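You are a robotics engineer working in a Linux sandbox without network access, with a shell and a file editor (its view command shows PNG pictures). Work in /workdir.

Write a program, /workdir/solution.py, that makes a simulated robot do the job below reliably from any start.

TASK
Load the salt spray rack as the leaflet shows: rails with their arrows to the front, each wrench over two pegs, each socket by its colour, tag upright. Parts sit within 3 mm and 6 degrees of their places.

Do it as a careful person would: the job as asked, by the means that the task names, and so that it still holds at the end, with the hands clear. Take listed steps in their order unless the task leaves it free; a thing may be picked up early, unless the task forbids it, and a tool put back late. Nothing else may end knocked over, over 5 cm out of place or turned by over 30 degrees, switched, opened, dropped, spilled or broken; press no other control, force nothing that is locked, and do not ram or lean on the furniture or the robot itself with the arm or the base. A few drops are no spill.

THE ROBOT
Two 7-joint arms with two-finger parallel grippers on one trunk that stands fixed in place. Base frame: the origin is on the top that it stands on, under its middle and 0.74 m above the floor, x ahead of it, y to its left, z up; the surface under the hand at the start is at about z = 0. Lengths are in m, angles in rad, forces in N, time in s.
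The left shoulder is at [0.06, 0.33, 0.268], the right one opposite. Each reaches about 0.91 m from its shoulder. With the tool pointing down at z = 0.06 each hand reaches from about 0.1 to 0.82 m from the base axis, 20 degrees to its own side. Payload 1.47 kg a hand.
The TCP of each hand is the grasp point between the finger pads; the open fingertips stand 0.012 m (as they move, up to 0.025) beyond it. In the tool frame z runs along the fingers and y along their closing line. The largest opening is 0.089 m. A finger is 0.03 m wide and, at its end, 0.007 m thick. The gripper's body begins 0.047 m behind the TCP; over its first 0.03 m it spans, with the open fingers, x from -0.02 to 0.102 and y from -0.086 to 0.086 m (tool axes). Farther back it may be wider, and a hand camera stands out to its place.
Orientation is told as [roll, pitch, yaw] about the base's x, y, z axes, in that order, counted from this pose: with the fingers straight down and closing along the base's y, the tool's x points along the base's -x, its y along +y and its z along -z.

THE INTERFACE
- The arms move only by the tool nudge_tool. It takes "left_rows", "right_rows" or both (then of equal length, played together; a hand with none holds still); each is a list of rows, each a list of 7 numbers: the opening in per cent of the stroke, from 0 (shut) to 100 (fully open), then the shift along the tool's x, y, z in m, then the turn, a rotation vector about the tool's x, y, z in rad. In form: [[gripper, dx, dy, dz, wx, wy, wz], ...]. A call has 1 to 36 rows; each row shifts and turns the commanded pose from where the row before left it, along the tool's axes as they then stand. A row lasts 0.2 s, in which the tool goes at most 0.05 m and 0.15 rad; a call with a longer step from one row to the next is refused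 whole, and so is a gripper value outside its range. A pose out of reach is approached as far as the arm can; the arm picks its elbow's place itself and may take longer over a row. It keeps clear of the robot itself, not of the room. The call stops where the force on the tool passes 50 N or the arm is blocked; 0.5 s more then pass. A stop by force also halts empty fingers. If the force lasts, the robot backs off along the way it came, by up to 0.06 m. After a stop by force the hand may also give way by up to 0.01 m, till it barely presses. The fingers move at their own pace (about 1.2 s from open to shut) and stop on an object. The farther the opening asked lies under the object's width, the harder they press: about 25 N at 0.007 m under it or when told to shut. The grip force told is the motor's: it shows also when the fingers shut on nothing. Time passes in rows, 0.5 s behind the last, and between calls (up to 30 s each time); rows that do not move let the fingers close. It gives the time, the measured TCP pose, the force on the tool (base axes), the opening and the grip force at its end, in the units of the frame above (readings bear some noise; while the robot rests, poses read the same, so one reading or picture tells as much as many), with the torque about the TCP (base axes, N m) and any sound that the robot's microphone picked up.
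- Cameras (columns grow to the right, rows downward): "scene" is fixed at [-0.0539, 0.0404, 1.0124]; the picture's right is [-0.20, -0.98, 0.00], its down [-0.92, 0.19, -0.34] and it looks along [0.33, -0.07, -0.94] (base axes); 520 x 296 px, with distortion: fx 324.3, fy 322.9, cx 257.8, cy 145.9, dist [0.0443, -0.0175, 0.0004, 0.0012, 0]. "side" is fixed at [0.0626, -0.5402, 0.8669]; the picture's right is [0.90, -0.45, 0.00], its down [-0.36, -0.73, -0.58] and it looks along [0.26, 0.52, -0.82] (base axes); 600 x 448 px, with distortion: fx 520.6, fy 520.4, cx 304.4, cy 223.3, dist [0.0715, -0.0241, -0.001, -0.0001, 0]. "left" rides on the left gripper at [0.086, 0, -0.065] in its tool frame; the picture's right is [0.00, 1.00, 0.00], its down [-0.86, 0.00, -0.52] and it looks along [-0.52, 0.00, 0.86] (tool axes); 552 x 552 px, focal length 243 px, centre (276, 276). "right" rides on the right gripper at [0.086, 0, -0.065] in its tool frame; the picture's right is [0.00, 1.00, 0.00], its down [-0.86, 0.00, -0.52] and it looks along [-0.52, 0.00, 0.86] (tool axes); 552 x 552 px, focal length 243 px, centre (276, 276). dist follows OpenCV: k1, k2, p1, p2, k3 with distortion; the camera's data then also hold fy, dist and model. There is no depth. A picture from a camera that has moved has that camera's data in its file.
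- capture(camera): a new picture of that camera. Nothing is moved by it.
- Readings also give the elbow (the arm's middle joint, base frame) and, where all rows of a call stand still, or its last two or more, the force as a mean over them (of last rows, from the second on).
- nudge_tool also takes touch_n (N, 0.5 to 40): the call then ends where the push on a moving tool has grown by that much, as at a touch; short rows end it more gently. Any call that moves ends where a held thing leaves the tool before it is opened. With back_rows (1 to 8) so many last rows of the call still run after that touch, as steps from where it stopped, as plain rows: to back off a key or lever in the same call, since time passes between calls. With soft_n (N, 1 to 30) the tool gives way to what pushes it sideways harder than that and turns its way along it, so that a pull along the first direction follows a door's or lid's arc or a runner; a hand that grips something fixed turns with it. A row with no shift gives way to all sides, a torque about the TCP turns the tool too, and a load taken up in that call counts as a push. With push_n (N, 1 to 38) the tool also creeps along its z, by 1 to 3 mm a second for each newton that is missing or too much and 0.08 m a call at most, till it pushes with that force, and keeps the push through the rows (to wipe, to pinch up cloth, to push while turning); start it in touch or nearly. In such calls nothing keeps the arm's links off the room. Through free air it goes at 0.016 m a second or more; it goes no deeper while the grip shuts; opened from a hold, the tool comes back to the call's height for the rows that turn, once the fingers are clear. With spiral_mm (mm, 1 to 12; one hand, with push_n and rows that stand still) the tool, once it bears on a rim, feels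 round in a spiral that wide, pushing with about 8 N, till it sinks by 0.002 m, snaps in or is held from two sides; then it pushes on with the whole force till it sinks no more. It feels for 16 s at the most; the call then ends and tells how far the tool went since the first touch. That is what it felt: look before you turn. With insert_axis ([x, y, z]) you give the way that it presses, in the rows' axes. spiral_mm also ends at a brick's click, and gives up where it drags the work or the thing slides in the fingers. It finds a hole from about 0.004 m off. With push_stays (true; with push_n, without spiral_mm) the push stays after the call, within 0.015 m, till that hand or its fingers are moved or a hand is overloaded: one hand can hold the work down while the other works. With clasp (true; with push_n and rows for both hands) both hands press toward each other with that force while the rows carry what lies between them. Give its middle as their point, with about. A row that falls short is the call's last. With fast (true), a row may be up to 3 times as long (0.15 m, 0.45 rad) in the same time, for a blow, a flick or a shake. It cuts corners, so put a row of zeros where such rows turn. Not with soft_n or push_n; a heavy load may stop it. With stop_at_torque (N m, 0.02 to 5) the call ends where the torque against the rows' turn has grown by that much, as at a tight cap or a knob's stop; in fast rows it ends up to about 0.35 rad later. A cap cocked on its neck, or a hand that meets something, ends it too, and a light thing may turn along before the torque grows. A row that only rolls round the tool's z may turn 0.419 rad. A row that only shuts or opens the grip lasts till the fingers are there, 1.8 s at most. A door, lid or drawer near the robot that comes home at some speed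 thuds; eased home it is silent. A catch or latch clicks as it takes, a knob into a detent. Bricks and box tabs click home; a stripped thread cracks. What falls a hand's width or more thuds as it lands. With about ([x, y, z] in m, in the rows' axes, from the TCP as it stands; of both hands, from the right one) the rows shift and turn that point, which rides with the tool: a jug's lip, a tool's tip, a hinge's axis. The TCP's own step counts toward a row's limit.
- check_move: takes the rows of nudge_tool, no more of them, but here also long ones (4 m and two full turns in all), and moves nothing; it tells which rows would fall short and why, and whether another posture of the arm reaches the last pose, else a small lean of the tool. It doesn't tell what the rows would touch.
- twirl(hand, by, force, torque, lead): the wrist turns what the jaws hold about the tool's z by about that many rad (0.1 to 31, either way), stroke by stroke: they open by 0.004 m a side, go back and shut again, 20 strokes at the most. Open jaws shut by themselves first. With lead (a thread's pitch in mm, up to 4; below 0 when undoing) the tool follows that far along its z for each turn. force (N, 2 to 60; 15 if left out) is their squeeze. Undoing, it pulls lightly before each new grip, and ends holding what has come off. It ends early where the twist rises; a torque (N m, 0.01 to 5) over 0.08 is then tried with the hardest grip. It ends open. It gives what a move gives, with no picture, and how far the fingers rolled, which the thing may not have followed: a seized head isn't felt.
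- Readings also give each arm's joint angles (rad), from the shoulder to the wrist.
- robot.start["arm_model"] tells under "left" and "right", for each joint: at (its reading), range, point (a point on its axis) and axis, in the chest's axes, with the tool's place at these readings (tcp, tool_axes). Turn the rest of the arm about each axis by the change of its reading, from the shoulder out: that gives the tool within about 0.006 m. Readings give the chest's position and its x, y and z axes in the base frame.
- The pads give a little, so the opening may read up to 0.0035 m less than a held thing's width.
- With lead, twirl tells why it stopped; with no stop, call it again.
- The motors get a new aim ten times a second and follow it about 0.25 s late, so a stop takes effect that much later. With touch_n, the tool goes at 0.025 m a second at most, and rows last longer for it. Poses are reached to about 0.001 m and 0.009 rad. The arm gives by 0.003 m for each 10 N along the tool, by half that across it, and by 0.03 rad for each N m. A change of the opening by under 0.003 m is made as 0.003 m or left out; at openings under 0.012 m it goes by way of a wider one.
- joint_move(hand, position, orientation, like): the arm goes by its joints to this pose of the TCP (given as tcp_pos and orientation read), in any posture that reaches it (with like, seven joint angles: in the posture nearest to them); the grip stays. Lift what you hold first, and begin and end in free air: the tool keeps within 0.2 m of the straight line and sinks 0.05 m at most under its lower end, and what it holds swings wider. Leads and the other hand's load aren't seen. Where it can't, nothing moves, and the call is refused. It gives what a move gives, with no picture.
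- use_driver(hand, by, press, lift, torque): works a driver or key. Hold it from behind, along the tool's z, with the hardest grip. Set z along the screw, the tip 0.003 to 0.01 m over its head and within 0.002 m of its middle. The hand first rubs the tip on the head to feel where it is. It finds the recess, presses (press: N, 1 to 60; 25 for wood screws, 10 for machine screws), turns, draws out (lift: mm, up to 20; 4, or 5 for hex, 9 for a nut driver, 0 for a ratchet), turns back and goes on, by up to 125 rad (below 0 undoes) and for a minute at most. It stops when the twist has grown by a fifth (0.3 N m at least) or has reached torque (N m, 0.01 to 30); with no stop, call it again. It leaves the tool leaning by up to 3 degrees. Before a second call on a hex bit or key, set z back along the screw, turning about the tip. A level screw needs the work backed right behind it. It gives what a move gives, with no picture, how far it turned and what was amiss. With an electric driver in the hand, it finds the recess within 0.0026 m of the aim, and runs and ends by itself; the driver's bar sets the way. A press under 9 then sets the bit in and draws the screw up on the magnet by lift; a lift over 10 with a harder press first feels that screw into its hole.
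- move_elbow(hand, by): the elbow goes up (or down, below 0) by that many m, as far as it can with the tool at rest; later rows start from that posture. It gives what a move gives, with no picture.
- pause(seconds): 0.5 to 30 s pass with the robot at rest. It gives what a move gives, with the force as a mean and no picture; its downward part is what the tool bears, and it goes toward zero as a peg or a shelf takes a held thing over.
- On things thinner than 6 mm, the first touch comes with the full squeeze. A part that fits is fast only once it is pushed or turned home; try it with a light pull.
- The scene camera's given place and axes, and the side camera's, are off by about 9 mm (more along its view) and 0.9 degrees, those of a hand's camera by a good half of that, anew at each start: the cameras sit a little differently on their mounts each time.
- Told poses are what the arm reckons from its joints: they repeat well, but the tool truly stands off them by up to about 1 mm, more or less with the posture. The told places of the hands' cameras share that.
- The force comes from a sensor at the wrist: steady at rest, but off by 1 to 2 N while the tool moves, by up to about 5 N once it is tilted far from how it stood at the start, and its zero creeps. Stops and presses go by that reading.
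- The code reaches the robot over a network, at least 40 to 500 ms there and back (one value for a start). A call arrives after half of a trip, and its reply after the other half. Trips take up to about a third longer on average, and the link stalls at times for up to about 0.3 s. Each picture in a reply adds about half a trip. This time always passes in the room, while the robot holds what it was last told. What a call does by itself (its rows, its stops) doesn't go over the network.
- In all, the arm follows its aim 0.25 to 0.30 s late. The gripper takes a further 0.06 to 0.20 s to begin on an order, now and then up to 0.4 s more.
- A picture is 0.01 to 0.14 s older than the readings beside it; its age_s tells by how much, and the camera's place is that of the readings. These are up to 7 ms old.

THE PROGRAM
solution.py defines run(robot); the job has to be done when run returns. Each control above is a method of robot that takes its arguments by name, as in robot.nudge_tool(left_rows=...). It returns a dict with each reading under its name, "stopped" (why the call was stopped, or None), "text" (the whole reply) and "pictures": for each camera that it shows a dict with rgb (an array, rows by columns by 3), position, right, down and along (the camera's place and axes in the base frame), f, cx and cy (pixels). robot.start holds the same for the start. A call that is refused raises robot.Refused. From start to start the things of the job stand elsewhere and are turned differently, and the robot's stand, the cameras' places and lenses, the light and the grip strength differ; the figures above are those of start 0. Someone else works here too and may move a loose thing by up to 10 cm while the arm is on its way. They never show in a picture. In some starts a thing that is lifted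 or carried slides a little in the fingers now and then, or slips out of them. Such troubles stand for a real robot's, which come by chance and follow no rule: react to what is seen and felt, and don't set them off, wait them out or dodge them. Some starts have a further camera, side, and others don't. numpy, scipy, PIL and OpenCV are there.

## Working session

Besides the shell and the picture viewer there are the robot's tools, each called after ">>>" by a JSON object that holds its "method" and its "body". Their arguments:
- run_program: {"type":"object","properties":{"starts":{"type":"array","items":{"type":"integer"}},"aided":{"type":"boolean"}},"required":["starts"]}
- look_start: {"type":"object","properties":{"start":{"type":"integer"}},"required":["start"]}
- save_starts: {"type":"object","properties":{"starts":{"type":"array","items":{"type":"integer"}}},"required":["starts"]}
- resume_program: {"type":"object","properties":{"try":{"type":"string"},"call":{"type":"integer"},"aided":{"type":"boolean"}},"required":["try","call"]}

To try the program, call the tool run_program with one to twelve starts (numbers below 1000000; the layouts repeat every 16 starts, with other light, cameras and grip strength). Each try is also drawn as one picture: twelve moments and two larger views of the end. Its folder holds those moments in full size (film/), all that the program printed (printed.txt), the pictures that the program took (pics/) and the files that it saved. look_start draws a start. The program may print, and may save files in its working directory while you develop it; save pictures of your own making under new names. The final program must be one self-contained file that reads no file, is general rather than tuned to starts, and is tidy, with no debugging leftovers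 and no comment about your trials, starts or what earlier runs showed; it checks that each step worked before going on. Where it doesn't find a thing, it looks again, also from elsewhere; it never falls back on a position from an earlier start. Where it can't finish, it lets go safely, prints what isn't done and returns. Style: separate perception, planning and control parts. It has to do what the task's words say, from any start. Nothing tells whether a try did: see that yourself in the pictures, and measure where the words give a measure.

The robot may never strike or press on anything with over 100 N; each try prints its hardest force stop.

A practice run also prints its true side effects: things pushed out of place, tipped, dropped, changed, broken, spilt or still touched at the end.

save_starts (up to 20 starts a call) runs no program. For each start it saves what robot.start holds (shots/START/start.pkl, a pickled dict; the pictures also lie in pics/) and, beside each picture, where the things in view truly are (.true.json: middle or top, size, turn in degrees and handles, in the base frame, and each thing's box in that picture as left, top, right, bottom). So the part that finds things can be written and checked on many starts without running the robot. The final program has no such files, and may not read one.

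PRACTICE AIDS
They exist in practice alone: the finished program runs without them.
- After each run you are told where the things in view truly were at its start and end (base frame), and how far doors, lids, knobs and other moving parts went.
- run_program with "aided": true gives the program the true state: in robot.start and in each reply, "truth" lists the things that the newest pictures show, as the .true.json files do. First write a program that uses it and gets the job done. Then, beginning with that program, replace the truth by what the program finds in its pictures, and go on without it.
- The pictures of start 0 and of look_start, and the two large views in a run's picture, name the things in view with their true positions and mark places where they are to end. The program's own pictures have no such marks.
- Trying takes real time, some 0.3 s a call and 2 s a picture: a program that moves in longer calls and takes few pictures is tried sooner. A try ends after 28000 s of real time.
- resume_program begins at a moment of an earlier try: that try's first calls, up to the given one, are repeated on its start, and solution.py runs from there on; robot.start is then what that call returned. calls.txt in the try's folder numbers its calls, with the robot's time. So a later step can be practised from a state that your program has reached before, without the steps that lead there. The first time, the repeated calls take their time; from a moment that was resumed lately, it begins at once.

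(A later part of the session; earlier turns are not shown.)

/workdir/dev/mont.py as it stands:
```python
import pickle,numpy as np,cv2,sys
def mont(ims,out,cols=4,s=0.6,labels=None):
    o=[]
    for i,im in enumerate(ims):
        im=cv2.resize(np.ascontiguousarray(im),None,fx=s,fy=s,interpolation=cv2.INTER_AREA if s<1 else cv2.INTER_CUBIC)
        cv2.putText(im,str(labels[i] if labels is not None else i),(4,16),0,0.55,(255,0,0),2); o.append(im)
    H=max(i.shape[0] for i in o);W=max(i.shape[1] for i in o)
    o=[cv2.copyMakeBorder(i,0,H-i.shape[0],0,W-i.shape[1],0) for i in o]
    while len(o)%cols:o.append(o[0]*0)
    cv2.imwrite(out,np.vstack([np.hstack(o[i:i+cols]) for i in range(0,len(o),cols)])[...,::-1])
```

```bash
cd /workdir; cat src/30_view.py; cat src/35_search.py
```

```text
# ======================================================================================
# Perception 1: pictures, and shapes fitted to their edges
# ======================================================================================

# Each paint's ranges of warmth (red over blue), hue (green per warmth) and lightness.
# They are logarithms, counted from the colour of the table.
ANY = (-9, 9)
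PAINTS = {'blue': ((-9, -0.27), ANY, ANY), 'gold': ((0.2, 9), (0.14, 0.8), ANY),
          'orange': ((0.33, 9), (-0.25, 0.1), ANY), 'wood': ((0.18, 0.62), (-0.1, 0.14), ANY),
          'red': ((0.25, 9), (-9, -0.28), ANY), 'black': ((-0.27, 0.18), ANY, (-9, -0.68)),
          'white': ((-0.19, -0.035), ANY, (-0.45, 9)), 'slate': ((-0.27, -0.11), ANY, (-0.6, 0.02)),
          'silver': ((-0.27, 0.09), ANY, (-0.65, 9))}


def within(values, low, high, softness):
    margin = np.minimum((values - low) / softness(low), (high - values) / softness(high))
    return np.clip(margin + 0.5, 0, 1)


def tones_of(image):
    """Warmth, greenness and lightness of each pixel."""
    red, green, blue = np.moveaxis(np.log(image + 8), -1, 0)
    return np.stack([red - blue, green - (red + blue) / 2, (red + green + blue) / 3], -1)


@dataclass
class Camera:
    """What is learnt about a hand camera: how it truly sits on its mount, and its colour cast."""
    correction: np.ndarray = field(default_factory=pose)
    tints: list = field(default_factory=list)


class View:
    """One picture of a hand camera."""

    def __init__(self, picture, camera, tool, gap):
        self.camera, self.tool, self.gap = camera, tool, gap
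        axes = np.c_[picture['right'], picture['down'], picture['along']]
        self.told = pose(picture['position'], Rotation.from_matrix(axes).as_matrix())
        self.focal, self.centre = picture['f'], np.array([picture['cx'], picture['cy']]) - 0.5
        self.image = cv2.GaussianBlur(np.asarray(picture['rgb'], np.float32), (0, 0), 0.7)
        self.mask_hand()
        steps = np.linalg.norm(self.image[:, 1:] - self.image[:, :-1], axis=2)
        self.noise = np.median(steps[self.free[:, 1:] > 0]) + 0.3
        self.paints = {}
        tones = tones_of(self.image[self.free > 0][::7])
        self.dull = tones[(np.abs(tones[:, 0] - 0.15) < 0.25) & (tones[:, 2] > 4.2)]
        if self.eye[2] > 0.3 and len(self.dull):
            table = np.abs(self.dull[:, 0] - np.percentile(self.dull[:, 0], 72)) < 0.04
            camera.tints.append(np.median(self.dull[table, :2], axis=0))

    @property
    def pose(self):
        return self.told @ self.camera.correction

    @property
    def eye(self):
        return self.pose[:3, 3]

    def paint(self, colour):
        """How well each pixel has that paint's colour, from 0 to 255.

        Tones count from the table's, which is the warmest of the large dull surfaces.
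        """
        if colour not in self.paints:
            tint = np.median(self.camera.tints, axis=0)
            table = np.abs(self.dull[:, 0] - tint[0]) < 0.04
            lightness = np.median(self.dull[table, 2]) if table.sum() > 500 else np.log(185)
            warmth, green, light = np.moveaxis(tones_of(self.image) - np.float32([*tint, lightness]), -1, 0)
            warmths, hues, lights = PAINTS[colour]
            self.paints[colour] = np.uint8(255 * within(warmth, *warmths, lambda bound: 0.03 + 0.3 * abs(bound))
                                           * within(green / np.maximum(warmth, 0.25), *hues, lambda bound: 0.1)
                                           * within(light, *lights, lambda bound: 0.15))
        return self.paints[colour]

    def pixels(self, local):
        """Projects points given in the camera's frame."""
        return local[..., :2] / np.maximum(local[..., 2:], 1e-3) * self.focal + self.centre

    def project(self, points):
        return self.pixels(apply(inverse(self.pose), points))

    def mask(self, corners):
        """Takes a convex solid, as far as it lies before the camera, out of the free part of the picture."""
        depths = (corners - self.eye) @ self.pose[:3, 2] - 0.01
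        cuts = [(corners[a] * depths[b] - corners[b] * depths[a]) / (depths[b] - depths[a])
                for a, b in itertools.product(np.flatnonzero(depths <= 0), np.flatnonzero(depths > 0))]
        if depths.max() > 0:
            hull = cv2.convexHull(self.project(np.vstack([corners[depths > 0], *cuts])).astype(np.int32))
            cv2.fillConvexPoly(self.free, hull, 0)
            cv2.polylines(self.free, [hull], True, 0, 5)

    def mask_hand(self):
        """Marks the part of the picture that the hand's own fingers and body leave free."""
        self.free = np.zeros(self.image.shape[:2], np.uint8)
        self.free[3:-3, 3:-3] = 1
        for box in (*finger_boxes(self.gap), *PALM):
            self.mask(apply(self.tool, list(itertools.product(*box.T))))

    def without(self, bodies):
        """The view with these bodies masked, so that nothing else is taken to be where they are."""
        view = copy.copy(self)
        view.free = self.free.copy()
        for corners in (apply(body.pose, hull) for body in bodies for hull in body.shape.hulls):
            view.mask(corners)
        return view

    def shows(self, points, blockers=()):
        """Which points lie in the free part of the picture, with none of the bodies before them."""
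        column, row = np.clip(np.rint(self.project(points)), 0, len(self.free) - 1).astype(int).T
        shown = self.free[row, column] > 0
        for body in blockers:
            if shown.any() and body.near_sight(points[shown], self.eye):
                local = inverse(body.pose)
                shown[shown] = ~body.shape.hides(apply(local, points[shown]), apply(local, self.eye), 0.4 * MM)
        return shown

    def crossings(self, pixels, normals, reach):
        """Offsets and strengths (0 to 1) of the edges that cross each normal within the reach."""
        offsets = np.arange(-reach - 1, reach + 1.1, 0.5)
        lines = pixels[:, None] + offsets[:, None] * normals[:, None]
        sideways = normals[:, None, ::-1] * (1, -1)
        left, middle, right = (sample(self.image, lines + k * sideways) for k in (-1, 0, 1))
        profile = (left + middle + right) / 3
        slope = np.linalg.norm(profile[:, 2:] - profile[:, :-2], axis=2)
        aslant = np.linalg.norm(left - right, axis=2)[:, 2:-2] / 2
        before, here, after = slope[:, :-2], slope[:, 1:-1], slope[:, 2:]
        peak = (here > before) & (here >= after) & (here > 1.5 * self.noise)
        offsets = offsets[2:-2] + 0.25 * (before - after) / np.where(peak, before - 2 * here + after, -1)
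        strength = here ** 2 / (here ** 2 + (3 * self.noise) ** 2 + 4 * aslant ** 2)
        return np.where(peak, offsets, 0), np.where(peak, strength, 0)


def sample(image, pixels, interpolation=cv2.INTER_CUBIC):
    pixels = np.asarray(pixels, np.float32)
    return cv2.remap(image, pixels[..., 0], pixels[..., 1], interpolation, borderMode=cv2.BORDER_REPLICATE)


@dataclass(eq=False)
class Body:
    """A shape at a place."""
    shape: Shape
    pose: np.ndarray

    @property
    def middle(self):
        return apply(self.pose, self.shape.middle)

    @property
    def skin(self):
        return apply(self.pose, self.shape.skin)

    def near_sight(self, points, eye):
        """Whether the body may stand between the eye and any of the points."""
        centre = self.middle - eye
        rays = points - eye
        along = np.clip(rays @ centre / (rays ** 2).sum(1), 0, 1)
        return np.linalg.norm(centre - along[:, None] * rays, axis=1).min() < self.shape.radius


class Match:
    """A body's visible edges in one view, with the picture's edges that lie near them."""

    def __init__(self, body, view, reach, blockers=()):
        self.view = view
        eye = apply(inverse(body.pose), view.eye)
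        points, tangents, real = body.shape.edges_from(eye)
        real[real] = view.shows(apply(body.pose, points[real]), blockers)
        real[real] = ~body.shape.hides(points[real], eye)
        self.points, self.tangents = apply(body.pose, points[real]), tangents[real]
        self.size = len(self.points)
        if not self.size:
            return
        local = apply(inverse(view.pose), self.points)
        pixels = view.pixels(local)
        stride = view.project(apply(body.pose, points[real] + MM * tangents[real])) - pixels
        normals = unit(stride)[:, ::-1] * (1, -1)
        self.weight = np.minimum(1, np.linalg.norm(stride, axis=1) * body.shape.spacing / 2.5)
        self.offsets, self.strength = view.crossings(pixels, normals, reach)
        slope = np.c_[normals, -(normals * local[:, :2]).sum(1) / local[:, 2]] * view.focal / local[:, 2:]
        self.slope = slope @ view.pose[:3, :3].T

    def rates(self, frame):
        """Pixels that each edge point moves across its edge as the body shifts and turns in a frame."""
        slope = self.slope @ frame[:3, :3]
        return np.c_[slope, np.cross(apply(inverse(frame), self.points), slope)]

    def pull(self, moved, blur):
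        """Where the picture's edges draw the points, once they have moved so far, and how firmly."""
        near = self.strength * np.exp(-0.5 * ((self.offsets - moved[:, None]) / blur) ** 2)
        total = near.sum(1)
        return (near * self.offsets).sum(1) / (total + 1e-9), self.weight * total / (total + 0.25)

    def support(self):
        """The summed strength of the picture's edges that lie on the body's."""
        return self.weight @ (self.strength * np.exp(-0.5 * (self.offsets / 0.9) ** 2)).max(1)


def as_seen(body, view):
    """The edges of the body that face the view, each drawn to where the picture shows it."""
    shape, match = Shape(spacing=body.shape.spacing), Match(body, view, 2)
    shape.corners = body.shape.corners
    if match.size:
        nearness = match.strength * np.exp(-0.5 * match.offsets ** 2)
        offsets = match.offsets[np.arange(match.size), nearness.argmax(1)] * (nearness.max(1) > 0.25)
        points = match.points + match.slope * (offsets / (match.slope ** 2).sum(1))[:, None]
        shape.points, shape.tangents = apply(inverse(body.pose), points), match.tangents
    return shape


def settle(matches, rates, slack, spent, reach):
    """The step of the unknowns that lays the matches on their edges, and the spread that is left.

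    The unknowns are held within their slack, of which earlier steps have spent a part.
    """
    step, prior = np.zeros(len(slack)), np.diag(1 / np.square(slack))
    for blur in np.geomspace(reach / 1.7, max(reach / 4, 0.6), 7):
        normal, drive = prior.copy(), -prior @ spent
        for match, rate in zip(matches, rates):
            goal, weight = match.pull(rate @ step, blur)
            normal += rate.T @ (rate * weight[:, None]) / blur ** 2
            drive += rate.T @ (weight * goal) / blur ** 2
        step = np.linalg.solve(normal, drive)
    return step, np.linalg.inv(normal)


def stepped(step):
    return pose(step[:3], turn(step[3:]))


def slack_of(shift, tilt, lift=None, spin=None):
    """Slack in mm and degrees: level shift, tilt, rise and turn about z."""
    lift, spin = shift if lift is None else lift, tilt if spin is None else spin
    return np.maximum(np.r_[np.array([shift, shift, lift]) * MM, np.array([tilt, tilt, spin]) * DEG], 1e-6)


def fit(body, views, slack, reaches=(4, 2.5, 2), blockers=(), axes=None, riders=()):
    """The body, moved within the slack (along the given axes) to where the views show it and its riders."""
    group, spent = [body, *riders], np.zeros(6)
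    for reach in reaches:
        matches = [Match(member, view, reach, [*blockers, *(other for other in group if other is not member)])
                   for member, view in itertools.product(group, views)]
        matches = [match for match in matches if match.size]
        frame = pose(group[0].middle, axes)
        step, _ = settle(matches, [match.rates(frame) for match in matches], slack, spent, reach)
        group = [Body(member.shape, frame @ stepped(step) @ inverse(frame) @ member.pose) for member in group]
        spent += step
    return group[0]


def calibrate(bodies, views, reaches):
    """Moves the bodies on the table and corrects the cameras' mounts until all views agree."""
    cameras = list({id(view.camera): view.camera for view in views}.values())
    groups = [*bodies, *cameras, *views]
    slack = np.concatenate([slack_of(20, 0, 0, 5)] * len(bodies) + [slack_of(5, 0.6)] * len(cameras)
                           + [slack_of(0.06, 0.005)] * len(views))
    column = {id(group): slice(6 * k, 6 * k + 6) for k, group in enumerate(groups)}
    for reach in reaches:
        matches, rates = [], []
        for body, view in itertools.product(bodies, views):
            match = Match(body, view, reach, [other for other in bodies if other is not body])
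            if match.size:
                rate = np.zeros((match.size, len(slack)))
                rate[:, column[id(body)]] = match.rates(pose(body.pose[:3, 3]))
                rate[:, column[id(view)]] = rate[:, column[id(view.camera)]] = -match.rates(view.pose)
                matches.append(match)
                rates.append(rate)
        step, _ = settle(matches, rates, slack, 0 * slack, reach)
        for body in bodies:
            own = step[column[id(body)]]
            body.pose = pose(body.pose[:3, 3] + own[:3], turn(own[3:]) @ body.pose[:3, :3])
        for camera in cameras:
            camera.correction = camera.correction @ stepped(step[column[id(camera)]])
    for view in views:
        view.mask_hand()


# ======================================================================================
# Perception 2: searching the table for a thing
# ======================================================================================

class Mosaic:
    """The views laid over each other on a level grid. At a thing's own heights they agree on it."""

    def __init__(self, views, area, cell):
        self.views, self.cell = views, cell
        self.origin = np.array(area[0], float)
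        self.size = tuple(int(count) for count in (np.array(area[1]) - self.origin) / cell + 1)
        self.images = [np.uint8(cv2.GaussianBlur(view.image, (0, 0), 0.3 * cell * view.focal / view.eye[2]) + 0.5)
                       for view in views]
        self.layers = {}

    def laid(self, view, image, height):
        corner = np.c_[(self.cell, 0, 0), (0, self.cell, 0), (*self.origin, height) - view.eye]
        lens = np.array([[view.focal, 0, view.centre[0]], [0, view.focal, view.centre[1]], [0, 0, 1]])
        return cv2.warpPerspective(image, lens @ view.pose[:3, :3].T @ corner, self.size,
                                   flags=cv2.INTER_LINEAR | cv2.WARP_INVERSE_MAP)

    def shares(self, height):
        """Each view's share in each cell, out of 255: near views count most."""
        if (height, 'shares') not in self.layers:
            x, y = (self.origin[k] + self.cell * np.arange(self.size[k], dtype=np.float32) for k in (0, 1))
            weights = []
            for view in self.views:
                seen = cv2.erode(self.laid(view, view.free, height), None) * (view.eye[2] > height + 0.03)
                reach = (x - view.eye[0]) ** 2 + (y[:, None] - view.eye[1]) ** 2 + (height - view.eye[2]) ** 2
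                weights.append((seen / reach).astype(np.float32))
            self.layers[height, 'shares'] = np.uint8(np.array(weights) * (255 / (sum(weights) + 1.5)))
        return self.layers[height, 'shares']

    def layer(self, height, colour=None):
        """A paint's colour at that height or, with none, the edges as doubled-angle vectors."""
        if (height, colour) not in self.layers:
            total = 0
            for view, image, share in zip(self.views, self.images, self.shares(height)):
                share = np.float32(share) / 255
                if colour:
                    total += share / 255 * self.laid(view, view.paint(colour), height)
                    continue
                flat = self.laid(view, image, height)
                dx, dy = (cv2.Sobel(flat, cv2.CV_32F, *order, scale=1 / 8) for order in ((1, 0), (0, 1)))
                xx, yy, xy = (cv2.transform(a * b, np.ones((1, 3))) for a, b in ((dx, dx), (dy, dy), (dx, dy)))
                total += share / (xx + yy + 120) * np.array([xx - yy, 2 * xy])
            self.layers[height, colour] = total
        return self.layers[height, colour]

    def template(self, shape, rest):
        """What shows of a resting shape from above: (point, layer, weight, edge's angle) for each mark."""
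        eye = apply(inverse(rest), (0, 0, 50))
        points, tangents, real = shape.edges_from(eye)
        real &= ~shape.hides(points, eye) & (np.abs(tangents @ rest[2, :3]) < 0.9)
        groups = [(None, points[real], tangents[real] @ rest[:3, :3].T, 90)]
        if shape.mirrors and abs(rest[2, 2]) < 0.1:
            crest = shape.skin[shape.skin @ rest[2, :3] > 9.5 * MM]
            groups.append((None, crest, np.broadcast_to(rest[:3, 2], crest.shape), 40))
        colours = sorted(set(shape.paint) - {None})
        groups += [(colour, shape.skin[shape.paint == colour], None, 40 // len(colours)) for colour in colours]
        marks, step = [], 1.5 * self.cell
        for colour, points, tangents, count in groups:
            chosen = np.random.default_rng(0).permutation(len(points))[:count]
            for k, point in zip(chosen, apply(rest, points[chosen])):
                layer = self.layer(step * round(point[2] / step), colour)
                weight = (0.4 / len(colours) if colour else 1) / len(chosen)
                marks.append((point, layer, weight, None if colour else np.arctan2(*tangents[k, 1::-1])))
        return marks

    def places(self, shape, rest, period, count):
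        """The most likely poses of a shape that rests in the given way, turned by up to the period."""
        marks = self.template(shape, rest)
        width, height = self.size
        best, best_yaw = np.full((height, width), -1, np.float32), np.zeros((height, width))
        pad = int(max(np.linalg.norm(mark[0][:2]) for mark in marks) / self.cell) + 2
        for yaw in np.linspace(0, period, int(period * max(pad / 2, 7)) + 1, endpoint=False):
            total, spin = np.zeros((height + 2 * pad, width + 2 * pad), np.float32), turn((0, 0, yaw))
            for point, layer, weight, angle in marks:
                column, row = pad - np.rint((spin @ point)[:2] / self.cell).astype(int)
                window = total[row:row + height, column:column + width]
                if angle is None:
                    cv2.scaleAdd(layer, weight, window, window)
                else:
                    cv2.scaleAdd(layer[0], -weight * np.cos(2 * (angle + yaw)), window, window)
                    cv2.scaleAdd(layer[1], -weight * np.sin(2 * (angle + yaw)), window, window)
            score = total[pad:-pad, pad:-pad]
            best_yaw[score > best] = yaw
            np.maximum(best, score, out=best)
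        rows, columns = np.nonzero(best == cv2.dilate(best, np.ones((9, 9))))
        order = np.argsort(-best[rows, columns])[:count]
        return [(best[row, column], flat_pose(*self.origin + self.cell * np.array([column, row]), 0,
                                              best_yaw[row, column]) @ rest)
                for row, column in zip(rows[order], columns[order])]


def likeness(body, views, blockers=()):
    """How well the views show the body's edges and its colours, each from 0 to 1."""
    shape, edges, colours = body.shape, np.array([0, 8.0]), {}
    step = max(1, len(shape.skin) // 400)
    skin, paint = shape.skin[::step], shape.paint[::step]
    for view in views:
        match = Match(body, view, 2, blockers)
        if not match.size:
            continue
        edges += match.support(), match.weight.sum()
        shown = view.shows(apply(body.pose, skin), blockers)
        shown[shown] = ~shape.hides(skin[shown], apply(inverse(body.pose), view.eye))
        for colour in set(paint[shown]) - {None}:
            pixels = view.project(apply(body.pose, skin[shown & (paint == colour)]))
            cells = pixels // (shape.grain * MM * view.focal / np.linalg.norm(body.middle - view.eye))
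            pixels = pixels[np.unique(cells @ (1, 1e4), return_index=True)[1]]      # faces count as large as they look
            colours.setdefault(colour, []).extend(sample(view.paint(colour), [pixels], cv2.INTER_LINEAR)[0] / 255)
    weights = [min(len(values), 15) for values in colours.values()]
    return edges[0] / edges[1], np.dot([np.mean(values) for values in colours.values()], weights) / max(sum(weights), 1)


def printed(body, view, blockers):
    """How plainly the view shows a dark band where the body's print should be; below 0 if it is missing."""
    points, normals = apply(body.pose, body.shape.print[:, 0]), body.shape.print[:, 1] @ body.pose[:3, :3].T
    points = points[((unit(view.eye - points) * normals).sum(1) > 0.3) & view.shows(points, blockers)]
    if len(points) < 8:
        return 0
    rows = points + np.array([-5.5, 5.5, -1, -0.5, 0, 0.5, 1])[:, None, None] * MM * body.pose[:3, 2]
    lightness = np.log(sample(view.image, view.project(rows)).mean((1, 2)) + 8)
    return lightness[:2].min() - lightness[2:].min() - 0.015
```

```bash
cd /workdir; cat dev/debug_tail.py; cat dev/lib.py; grep -h -i "begin" runs/02*/log.txt | head -40
```

```text
# ---------------- DEBUG TAIL ----------------
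import pickle as _pickle, time as _time, traceback as _tb, builtins as _bi
np.set_printoptions(precision=2, suppress=True, linewidth=200)
_LOG = []; _REC = []; _STATE = {'t': 0.0, 'truth': {}, 'n': 0}
def _log(*a):
    line = '[%d %.1f] ' % (_STATE['n'], _STATE['t']) + ' '.join(str(x) for x in a); _LOG.append(line)
    if _STATE.get('echo'): _bi.print(line)
def print(*a):
    _log('PRINT', *a); _bi.print('[%d]' % _STATE['n'], *[str(x)[:150] for x in a])
def _v6(T): return np.r_[T[:3, 3] / MM, rotvec(T) / DEG].round(2)
def _d6(a, b, c=(0, 0, 0)): return np.r_[(apply(b, c) - apply(a, c)) / MM, rotvec(b[:3, :3] @ a[:3, :3].T) / DEG].round(2)
class _Robot:
    def __init__(s, r): s.r, s.start, s.Refused = r, r.start, r.Refused; _REC.append(('start', {}, s.strip(r.start)))
    def strip(s, rep):
        rep = dict(rep); rep['pictures'] = {k: {a: b for a, b in v.items() if a != 'rgb'} for k, v in (rep.get('pictures') or {}).items()}; return rep
    def __getattr__(s, name):
        def call(**kw):
            _STATE['n'] += 1
            try: rep = getattr(s.r, name)(**kw)
            except s.Refused as e:
                _log('REFUSED', name, e); _REC.append((name, kw, str(e))); raise
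            _REC.append((name, kw, s.strip(rep))); _STATE['t'] = rep.get('time_s', _STATE['t'])
            if rep.get('stopped') and 'as was asked' not in rep['stopped']: _log('STOPPED', name, rep['stopped'], [(k, rep[k]) for k in rep if 'wrist_' in k and (k.split('_')[0] + '_rows') in kw])
            if 'leant' in rep.get('text', ''): print('LEANT', [l for l in rep['text'].splitlines() if 'leant' in l])
            if name == 'check_move' and 'fall short' in rep['text']: _log('CHECK', rep['text'][:400])
            return rep
        return call
def _wrap(cls, name, after=None, before=None):
    f = getattr(cls, name)
    def g(*a, **k):
        b = before(*a, **k) if before else None
        r = f(*a, **k)
        if after: after(r, b, *a, **k)
        return r
    setattr(cls, name, g)
_wrap(Thing, 'match', lambda r, b, s, place, views, slack, reaches, bl, axes=None: len(views) == 1 and _STATE.get('quiet') != 1 and _log('   match', s.kind.name, '%.2f' % r[0], len(reaches), _d6(place, r[1], s.shape.middle) if axes is None else ('tool', _d6(inverse(axes) @ place, inverse(axes) @ r[1], s.shape.middle))))
def _q(v):
    _STATE['quiet'] = v
_wrap(Scene, 'search', lambda r, b, s, things, *a, **k: (_q(0), _log('search', [(t.kind.name, 'LOST' if t.lost else ((t.middle / MM).round().astype(int).tolist(), t.pose[:3, 2].round(2).tolist(), 'F' if t.slack is FALLEN else 'R', round(credit(t, a[0], s.others(t, *t.mates)), 2))) for t in things])), lambda *a, **k: _q(1))
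_wrap(Job, 'plan', lambda m, b, s, step, parts: _log('plan', m.part.kind.name, m.reach.sign, 'final' if m.final else 'RELAY' if m.grasp.width else 'DRAG', 'w%.0f' % (m.grasp.width / MM), 'cost %.2f gap %.0f' % (m.cost, m.grasp.gap / MM), 'lean %.0f/%.0f' % tuple(angle_between(x[:3, 2], -Z) / DEG for x in (m.pick, m.place)), 'tw %.1f/%.1f' % tuple(m.reach.posture(x)[1] for x in (m.pick, m.place)), m.pick[:3, 3].round(3).tolist()))
_wrap(Hold, '__init__', lambda r, b, s, part, view: _log('picked', part.kind.name, 'gap %.1f' % (s.gap / MM), _v6(s.pose)))
_wrap(Hold, 'update', lambda r, b, s, v: _log('   hold', r, _d6(b, s.pose, s.shape.middle), '%.2f' % (lambda m: m.support() / m.weight.sum())(Match(Body(s.shape, v.tool @ s.pose), v, 2))), lambda s, v: s.pose)
_wrap(Hold, 'measure_droop', lambda r, b, s, v: _log('   droop', _d6(b, s.pose)), lambda s, v: s.pose)
_wrap(Arm, 'feel_down', lambda r, b, s: _log('   feel', _d6(b, s.tool)), lambda s: s.tool)
_wrap(Job, 'lower', lambda r, b, s, *a: _log('   lower left %.1f' % (r / MM)))
_wrap(Arm, 'try_path', lambda r, b, s, path, stride=0.045, **g: (stride < 0.0016 or r or distance(s.tool, path[-1]) > 0.003) and _log('   path', s.side, 'STOP' if r else '', 'err', _d6(path[-1], s.tool), 'gap %.1f' % (s.gap / MM)))
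_wrap(Arm, 'straighten', lambda r, b, s, *a: _log('straighten', s.side, b, s.joints), lambda s, *a: s.joints)
def _off(s, part):
    return min((_d6(pose(), inverse(s.scene.rack.pose @ st.place) @ part.pose, part.shape.middle) for st in STEPS if st.kind is part.kind), key=lambda d: np.linalg.norm(d[:3]))
_wrap(Job, 'confirm', lambda r, b, s, m: _log('let go', m.part.kind.name, 'LOST' if m.part.lost else _off(s, m.part)))
_wrap(Job, 'inspect', lambda r, b, s: [_log('inspect', p.kind.name, 'LOST' if p.lost else _off(s, p)) for p in s.scene.parts])
_wrap(Job, 'begin', lambda r, b, s: _log('begin', [_v6(a.camera.correction) for a in s.arms], _v6(s.scene.rack.pose)))
_CASES = []; _J = []
_wrap(Job, '__init__', lambda r, b, s, robot: _J.append(s))
_wrap(Arm, 'look', lambda v, b, s: (setattr(v, 'n', _STATE['n']), setattr(v, 'side', s.side)))
def _case(s, things, views, area=TABLE, fallen=False):
    T = [s.rack, s.tag_holder] + s.furniture + s.parts
    return dict(n=_STATE['n'], poses=[t.pose for t in T], homes=[t.home for t in T], lost=[t.lost for t in T], mates=[[T.index(m) for m in t.mates] for t in T], area=area,
        views=[(v.n, v.side, v.tool, float(v.gap)) for v in views], cams={a.side: (a.camera.correction, list(a.camera.tints)) for a in _J[0].arms}, tools=[a.tool for a in _J[0].arms])
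_wrap(Scene, 'search', lambda r, C, s, *a, **k: k.get('fallen') and _CASES.append(dict(C, after=[(t.pose, t.lost, t.slack is FALLEN) for t in [s.rack, s.tag_holder] + s.furniture + s.parts])), _case)
_run = run
def run(robot):
    t0 = _time.process_time()
    try: _run(_Robot(robot))
    except Exception:
        _log(_tb.format_exc()); _bi.print(_tb.format_exc()[-700:])
    finally:
        _log('cpu %.0f' % (_time.process_time() - t0))
        if not _STATE.get('replay'):
            open('log.txt', 'w').write('\n'.join(_LOG) + '\n'); _pickle.dump(_REC, open('rec.pkl', 'wb')); _pickle.dump(_CASES, open('cases.pkl', 'wb'))
import sys,pickle,glob,time,os; sys.path.insert(0,'/workdir/dev')
for _f in sorted(glob.glob('/workdir/src/*.py')): exec(compile(open(_f).read(),_f,'exec'))
from mont import mont
np.set_printoptions(precision=3,suppress=True,linewidth=170)
SURVEYS=sorted(glob.glob('/workdir/runs/01[01]_*/V.pkl'),key=lambda f:int(f.split('start')[1].split('/')[0])%16)
def truth_of(V):
    T={}
    for p in V:
        for t in p['truth'] or []: T[(t['name'],tuple(t['centre']))]=t
    return list(T.values())
def true_pose(t):
    z=0
    if 'wrench' in t['name'] and 'ring' in t['name']: z=0.0165
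    if t['name']=='batch tag': z=0.006
    return flat_pose(*t['centre'][:2],z,t['yaw']*DEG)
def load(f):
    V=pickle.load(open(f,'rb')); cams={'left':Camera(),'right':Camera()}
    views=[View(p,cams[p['side']],p['tool'],p['gap']) for p in V]
    for v,p in zip(views,V): v.rgb=p['rgb']; v.tag=p['tag']; v.side=p['side']
    return views,cams,truth_of(V)
def overlay(view,bodies,z=2,box=None,blockers=None,mask=False):
    im=np.clip(view.rgb if hasattr(view,'rgb') else view.image,0,255).astype('u1').copy()
    if mask: im[view.free==0]=im[view.free==0]//2+(0,0,100)
    im=cv2.resize(im,None,fx=z,fy=z,interpolation=cv2.INTER_CUBIC); U=[]
    for b in bodies:
        m=Match(b,view,2,[o for o in (blockers if blockers is not None else bodies) if o is not b])
        if not m.size: continue
        uv=(view.project(m.points)+.5)*z-.5; U.append(uv)
        s=(m.strength*np.exp(-0.5*(m.offsets/0.9)**2)).max(1)
        for u,g in zip(uv,s): cv2.circle(im,(int(u[0]*16),int(u[1]*16)),12,(0,255,0) if g>0.4 else (255,0,255),-1,cv2.LINE_AA,4)
    if box=='auto' and U:
        U=np.vstack(U); a=np.maximum(U.min(0)-25,0).astype(int); b=(U.max(0)+25).astype(int); return im[a[1]:b[1],a[0]:b[0]]
    if box is not None and box!='auto': return im[box[1]*z:box[3]*z,box[0]*z:box[2]*z]
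    return im
def v6(T): return np.r_[T[:3,3]/MM,rotvec(T)/DEG].round(2)
def loadcal(f):
    views,cams,T=load(f); c,b=pickle.load(open('/workdir/dev/cal.pkl','rb'))[f]
    for k in cams: cams[k].correction=c[k]
    for v in views: v.mask_hand()
    return views,cams,T,b
def load_run(d):
    """records of a debug run, with rgb attached to the captures"""
    d=d if d.startswith('/') else '/workdir/runs/'+d
    R=pickle.load(open(d+'/rec.pkl','rb')); files=sorted((f for f in glob.glob(d+'/pics/*.png') if not os.path.basename(f).startswith('000')),key=lambda f:int(os.path.basename(f).split('_')[0]))
    caps=[r for r in R if r[0]=='capture']
    for r,f in zip(caps,files):
        p=r[2]['pictures'][r[1]['camera']]; p['file']=f
    return R
def rgb_of(R,n):
    p=R[n][2]['pictures'][R[n][1]['camera']]
    if 'rgb' not in p: p['rgb']=cv2.imread(p['file'])[...,::-1].copy()
    return p['rgb']
def crops(R,ns,out,box=(150,170,400,420),s=2,cols=2):
    mont([rgb_of(R,n)[box[1]:box[3],box[0]:box[2]] for n in ns],out,cols,s,ns)
_RUNS={}
def load_case(name):
    C=pickle.load(open('/workdir/dev/cases/%s.pkl'%name,'rb'))
    if C['run'] not in _RUNS: _RUNS[C['run']]=load_run(C['run'])
    R=_RUNS[C['run']]; S=Scene(); T=[S.rack,S.tag_holder]+S.furniture+S.parts
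    for t,p,l,m in zip(T,C['poses'],C['lost'],C['mates']): t.pose,t.lost,t.mates=p,l,[T[k] for k in m]
    cams={k:Camera(c,list(t)) for k,(c,t) in C['cams'].items()}; views=[]
    for n,side,tool,gap in C['views']:
        rgb=rgb_of(R,n); v=View(R[n][2]['pictures'][side],cams[side],tool,float(gap)); v.rgb=rgb; v.n=n; views.append(v)
    return S,views,C['area']
def case_scene(name,after=False):
    """scene of a case with homes; after=True: as the run's search left it"""
    C=pickle.load(open('/workdir/dev/cases/%s.pkl'%name,'rb')); S=Scene(); T=[S.rack,S.tag_holder]+S.furniture+S.parts
    for t,p,l,m,h in zip(T,C['poses'],C['lost'],C['mates'],C.get('homes',C['poses'])): t.pose,t.lost,t.mates,t.home=p,l,[T[k] for k in m],h
    was=[t for t in T if t.lost]
    if after:
        for t,(p,l,f) in zip(T,C['after']):
            if t.lost and not l: t.fallen=True
            t.pose,t.lost,t.slack=p,l,FALLEN if f else RESTING
    return S,C,was
def load_case(name,after=False):
    S,C,was=case_scene(name,after)
    if C['run'] not in _RUNS: _RUNS.clear(); _RUNS[C['run']]=load_run(C['run'])
    R=_RUNS[C['run']]; S.was=was
    cams={k:Camera(c,list(t)) for k,(c,t) in C['cams'].items()}; views=[]
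    for n,side,tool,gap in C['views']:
        rgb=rgb_of(R,n); v=View(R[n][2]['pictures'][side],cams[side],tool,float(gap)); v.rgb=rgb; v.n=n; views.append(v)
    return S,views,C['area']
def case_names(pat='0*'):
    return sorted((os.path.basename(f)[:-4] for f in glob.glob('/workdir/dev/cases/%s.pkl'%pat)),key=lambda s:(s.rsplit('_',1)[0],int(s.rsplit('_',1)[1])))
[33 62.0] begin [array([ 2.24, -0.1 , -5.82, -0.38,  0.05, -0.23]), array([-1.42, -8.62,  1.06,  0.08,  0.88,  0.19])] [ 228.99  -23.36   -0.     -0.     -0.   -179.39]
[33 77.6] begin [array([-4.67,  6.83, -3.65,  0.26, -0.18,  0.04]), array([-0.16,  4.6 , -6.76,  0.21,  0.44, -0.08])] [ 296.86 -104.68   -0.      0.      0.     10.17]
[33 69.1] begin [array([-0.97,  2.48,  6.4 , -0.27, -0.77,  0.59]), array([-0.01, -2.32,  3.28,  0.2 , -0.2 ,  0.15])] [314.48  19.67   0.     0.    -0.    -2.27]
[33 66.8] begin [array([ 0.42,  2.22,  0.06, -0.07,  0.1 ,  0.06]), array([-3.05, -2.34,  4.21, -0.3 , -0.19,  0.02])] [301.07 -53.95  -0.    -0.    -0.   -90.91]
[33 68.6] begin [array([ 0.31,  2.35,  5.33, -0.04,  0.08, -0.01]), array([-2.8 ,  1.12,  1.28,  0.03,  0.06, -0.18])] [ 318.45  -78.96   -0.     -0.     -0.   -174.42]
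[33 67.7] begin [array([-2.62, -2.33, -0.85, -0.33,  0.27,  0.15]), array([ 4.14, -2.55,  1.54,  0.22,  0.52, -0.08])] [245.85 -94.86   0.     0.     0.     1.36]
[33 63.8] begin [array([-1.14,  4.49, -5.68, -0.04,  0.11, -0.13]), array([-2.54, -3.64,  4.99,  0.26, -0.13, -0.57])] [414.75   1.8    0.    -0.     0.   -96.79]
[33 68.1] begin [array([ 0.84, -2.45, -0.85,  0.08,  0.22, -0.68]), array([ 1.49,  4.87, -1.75, -0.11,  0.34,  0.46])] [342.82  11.46  -0.     0.    -0.   174.78]
[33 63.9] begin [array([-1.27,  0.44,  1.23, -0.11, -0.45, -0.07]), array([ 1.35, -2.26,  6.48,  0.01, -0.2 , -0.11])] [325.42 -50.43  -0.     0.    -0.   -89.94]
[33 70.2] begin [array([-0.65, -0.29,  5.84,  0.15, -0.2 ,  0.38]), array([-3.19, -0.01, -1.25,  0.46,  0.18,  0.32])] [264.86 -41.81  -0.     0.    -0.   -93.18]
[33 81.4] begin [array([ 1.86,  1.41, -2.44, -0.43, -0.3 , -0.37]), array([ -7.42,   0.47, -12.76,  -0.39,   0.12,   0.23])] [292.37  88.9   -0.    -0.    -0.   -90.4 ]
[33 69.0] begin [array([-1.08,  4.91,  9.42, -0.12, -0.21,  0.15]), array([-3.29, -3.86, -6.91,  0.3 ,  0.01, -0.16])] [415.93   1.94  -0.     0.    -0.   -87.64]
[33 65.8] begin [array([ 6.9 , -0.31,  7.47,  0.02,  0.  ,  0.11]), array([ 1.27,  0.63, -1.8 , -0.53, -0.3 ,  0.01])] [329.43   0.55   0.     0.     0.   -88.96]
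[33 73.5] begin [array([ 4.07, -7.13, -6.89,  0.49,  0.21, -0.83]), array([ 5.04,  0.46, -1.49,  0.2 , -0.17, -0.27])] [ 362.56 -152.06    0.     -0.      0.     91.12]
[33 73.0] begin [array([ 6.75, -0.61, -3.56, -0.35, -0.17, -0.41]), array([ 2.57, -3.52, -4.74, -0.23,  0.07, -0.57])] [300.93  -6.06  -0.     0.     0.   -91.94]
[63 156.3] begin [array([ 0.34, -3.49, -0.45, -0.13,  0.56, -0.53]), array([ 0.71,  2.05, 16.06,  0.02, -0.03, -0.1 ])] [359.36  37.53   0.     0.     0.    90.01]
[33 64.6] begin [array([-0.41, -0.95,  6.09,  0.13,  0.3 , -0.06]), array([ 2.02,  0.42, -1.08,  0.16, -0.35,  0.26])] [ 228.78  -23.53    0.      0.     -0.   -179.4 ]
```

```bash
cd /workdir; cat dev/rp.py; cat dev/story.sh; head -60 runs/022_start95/log.txt | cut -c1-220
```

```text
"""generic replay: replay(d, hook, stop) ; hook(G) patches the run's own solution"""
import sys,pickle,os,numpy as np,cv2,glob
sys.path.insert(0,'/workdir/dev')
from lib import load_run,rgb_of
class Done(BaseException): pass
def replay(d,hook,stop=10**6):
    R=load_run(d); G={'__name__':'sol'}; exec(compile(open('/workdir/runs/%s/solution.py'%d).read(),'sol','exec'),G)
    class Rob:
        class Refused(Exception): pass
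        start=R[0][2]; n=0
        def __getattr__(s,name):
            def call(**kw):
                Rob.n+=1
                if Rob.n>stop or Rob.n>=len(R): raise Done
                assert R[Rob.n][0]==name,(Rob.n,name,R[Rob.n][0])
                if name=='capture': rgb_of(R,Rob.n)
                if isinstance(R[Rob.n][2],str): raise Rob.Refused(R[Rob.n][2])
                return R[Rob.n][2]
            return call
    G['_STATE']['replay']=1; G['Rob']=Rob; G['R']=R; hook(G)
    try: G['run'](Rob())
    except Done: pass
    return G
#!/bin/bash
# story.sh run [from to] : the drops and what came of them
grep -hE "DROP |search|PRINT|let go|plan |picked|Trace|Error" /workdir/runs/$1/log.txt | sed -E 's/^\[([0-9]+) [0-9.]+\]/\1/; s/np.float64//g; s/ +/ /g; s/, /,/g; s/ tw .*//; s/(picked [a-z ]+ gap [0-9.]+).*/\1/; s/search //; s/[()'"'"']//g; s/-0\.0([],])/0\1/g; s/0\.0([],])/0\1/g; s/ gap [0-9]+ lean/ L/; s/ cost//; s/(let go [a-z ]+)\[.*/\1OK/' | awk -v a=${2:-0} -v b=${3:-99999} '
$1<a||$1>b{next}
/ plan /{p=$0; sub(/^[0-9]+ plan [a-z ]+/,"",p); next}
/picked/{printf "%s | %s\n",$0,p; next}
/PRINT/{print substr($0,1,70) " | " p; next}
{print substr($0,1,150)}'
[3 6.9] straighten right [1.431, -0.511, -0.803, 1.965, -0.361, 1.55, -2.436] [-0.579, -0.52, -0.038, 2.149, -0.016, 1.515, -2.185]
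[4 8.7] straighten left [0.693, -0.195, -0.213, 1.868, -0.04, 1.466, -2.651] [0.724, -0.335, -0.056, 2.0, -0.019, 1.475, -2.185]
[63 156.3] search [('leaflet', ([593, 53, 137], [-0.01, 0.01, 1.0], 'R', np.float64(0.55))), ('instrument stand', ([345, -399, 71], [0.0, 0.0, 1.0], 'R', np.float64(0.72))), ('funnel holder', ([309, 365, 12], [0.0, 0.0, 
[63 156.3] search [('rail', ([400, 212, 18], [0.0, 0.0, 1.0], 'R', np.float64(0.74))), ('rail', ([401, 296, 18], [0.0, -0.01, 1.0], 'R', np.float64(0.71))), ('blue wrench', ([325, -188, 17], [0.0, 0.0, 1.0], 'R', np.floa
[63 156.3] begin [array([ 0.34, -3.49, -0.45, -0.13,  0.56, -0.53]), array([ 0.71,  2.05, 16.06,  0.02, -0.03, -0.1 ])] [359.36  37.53   0.     0.     0.    90.01]
[63 156.3] plan rail -1 final w22 cost 1.57 gap 35 lean 0/0 tw 2.1/-1.0 [0.4, 0.212, 0.036]
[65 191.8] straighten right [-0.049, -0.531, 0.642, 2.065, 0.307, 1.52, -2.131] [0.831, -0.398, -0.009, 2.082, -0.007, 1.457, -1.813]
[68 196.8]    match rail 0.84 3 [ 0.06  0.27 -0.04  0.09  0.    0.03]
[68 196.8]    match rail 0.84 3 [ 0.    0.   -0.    0.05  0.    0.  ]
[68 196.8]    match rail 0.59 3 [ 0.23  0.02  0.38 -0.02  0.14 -0.  ]
[68 196.8] plan rail -1 final w22 cost 1.41 gap 35 lean 0/0 tw 2.1/-1.0 [0.4, 0.212, 0.036]
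[70 201.4]    match rail 0.85 3 [ 0.11 -0.11 -0.02 -0.09  0.04 -0.01]
[72 206.7]    path right  err [-0.21  1.17 -0.19  0.    0.14  0.17] gap 34.5
[74 208.5]    match rail 0.80 2 [-0.09  0.31  0.11  0.   -0.01  0.22]
[74 208.5] picked rail gap 22.1 [  -0.08    0.01   35.95 -127.02  127.12    0.61]
[78 220.1]    hold True [-0.02 -1.25 -0.01 -0.   -0.    0.01] 0.81
[78 220.1]    match rack 0.78 3 [-0.66  0.84 -0.35 -0.02  0.12 -0.11]
[80 224.8]    hold True [-0.02 -0.08 -0.01 -0.    0.   -0.07] 0.81
[80 224.8]    match rack 0.77 3 [ 0.47 -0.03  0.09 -0.06  0.09  0.02]
[81 229.3]    path right STOP err [ 0.09  0.   10.04  0.12 -0.18 -0.23] gap 22.1
[81 229.3]    lower left 6.0
[82 232.1]    path right  err [ 0.2   0.2   0.94  0.05 -0.03 -0.23] gap 22.1
[86 237.7]    match rack 0.81 3 [-0.39 -0.49 -0.13 -0.04  0.04 -0.03]
[86 237.7]    match rail 0.86 3 [-0.06 -0.02  0.24  0.05  0.57  0.05]
[86 237.7]    match rail 0.86 3 [ 0.02 -0.01  0.06 -0.02  0.02 -0.  ]
[86 237.7]    match rail 0.58 3 [ 0.29 -0.07  0.33 -0.03 -0.17 -0.  ]
[86 237.7] let go rail [-0.04  0.03  0.3   0.58  0.13  0.05]
[86 237.7] plan rail 1 final w22 cost 2.12 gap 35 lean 0/0 tw 0.3/-2.3 [0.401, 0.295, 0.036]
[90 249.9]    match rail 0.77 3 [ 0.68  0.17  0.48 -0.09  0.   -0.  ]
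[90 249.9]    match rail 0.77 3 [ 0.04  0.01  0.11 -0.05 -0.06  0.  ]
[90 249.9]    match rail 0.55 3 [ 0.08  0.04  0.12 -0.14  0.04 -0.  ]
[90 249.9] plan rail 1 final w22 cost 1.41 gap 35 lean 0/0 tw 0.3/-2.3 [0.402, 0.296, 0.037]
[92 254.3]    match rail 0.80 3 [ 0.21  0.03  0.04 -0.2  -0.03  0.02]
[94 259.6]    path left  err [ 0.53  0.75  0.   -0.09 -0.08 -0.17] gap 34.7
[96 261.3]    match rail 0.75 2 [ 0.1   0.25 -0.09 -0.01  0.05 -0.27]
[96 261.3] picked rail gap 22.1 [ -0.69  -0.16  36.05 127.02 127.2    0.16]
[100 272.4]    hold True [-0.01  0.72  0.   -0.    0.   -0.08] 0.73
[100 272.4]    match rack 0.72 3 [ 0.63 -0.68 -0.08  0.17 -0.23  0.01]
[102 277.2]    hold True [ 0.01 -0.24  0.01  0.    0.   -0.01] 0.77
[102 277.2]    match rack 0.77 3 [ 0.2   0.27 -0.14 -0.09  0.09  0.15]
[103 280.6]    path left STOP err [ 0.02 -0.16 18.95  0.32 -0.1   0.15] gap 22.1
[103 280.6]    lower left 15.0
[104 285.0]    path left  err [ 0.   -0.1   1.15 -0.13  0.01  0.03] gap 22.1
[108 290.6]    match rack 0.71 3 [-0.09 -0.21 -0.01  0.1  -0.23 -0.12]
[108 290.6]    match rail 0.79 3 [ 0.16  0.23  0.33 -0.03  0.42  0.11]
[108 290.6]    match rail 0.79 3 [-0.06 -0.01  0.15  0.    0.08 -0.  ]
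[108 290.6]    match rail 0.57 3 [-0.06  0.    0.59 -0.16  0.26 -0.  ]
[108 290.6] let go rail [ 0.18 -0.16  0.47  0.49 -0.1   0.11]
[108 290.6] plan blue wrench 1 final w8 cost 0.53 gap 21 lean 0/0 tw -1.9/-0.8 [0.325, -0.188, 0.034]
[110 296.9] straighten left [-0.48, -0.616, 0.747, 2.063, 0.403, 1.559, -2.407] [0.572, -0.396, -0.002, 2.08, -0.002, 1.457, -1.997]
[113 302.3]    match blue wrench 0.66 3 [ 0.01  0.11 -0.83  0.   -0.19 -0.13]
[113 302.3]    match blue wrench 0.67 3 [ 0.2   0.   -0.59  0.02 -0.33  0.01]
[113 302.3]    match blue wrench 0.65 3 [ 0.22  0.02 -0.7   0.03 -0.43  0.  ]
[113 302.3] plan blue wrench 1 final w8 cost 0.64 gap 21 lean 0/0 tw -1.9/-0.8 [0.325, -0.188, 0.032]
[115 306.7]    match blue wrench 0.65 3 [ 0.4   0.43 -0.44  0.12 -0.36  0.02]
[117 312.1]    path left  err [ 0.44 -0.3   0.3   0.09 -0.12  0.22] gap 21.2
[119 313.6]    match blue wrench 0.53 2 [-0.06  0.64  0.04 -0.   -0.03  0.33]
[119 313.6] picked blue wrench gap 8.7 [  0.29   0.65  16.94   0.21 179.62  -0.08]
[123 322.0]    hold True [-0.01 -0.48 -0.    0.   -0.   -0.03] 0.51
[123 322.0]    match rack 0.76 3 [-0.11  0.2  -0.29  0.21  0.05 -0.01]
```

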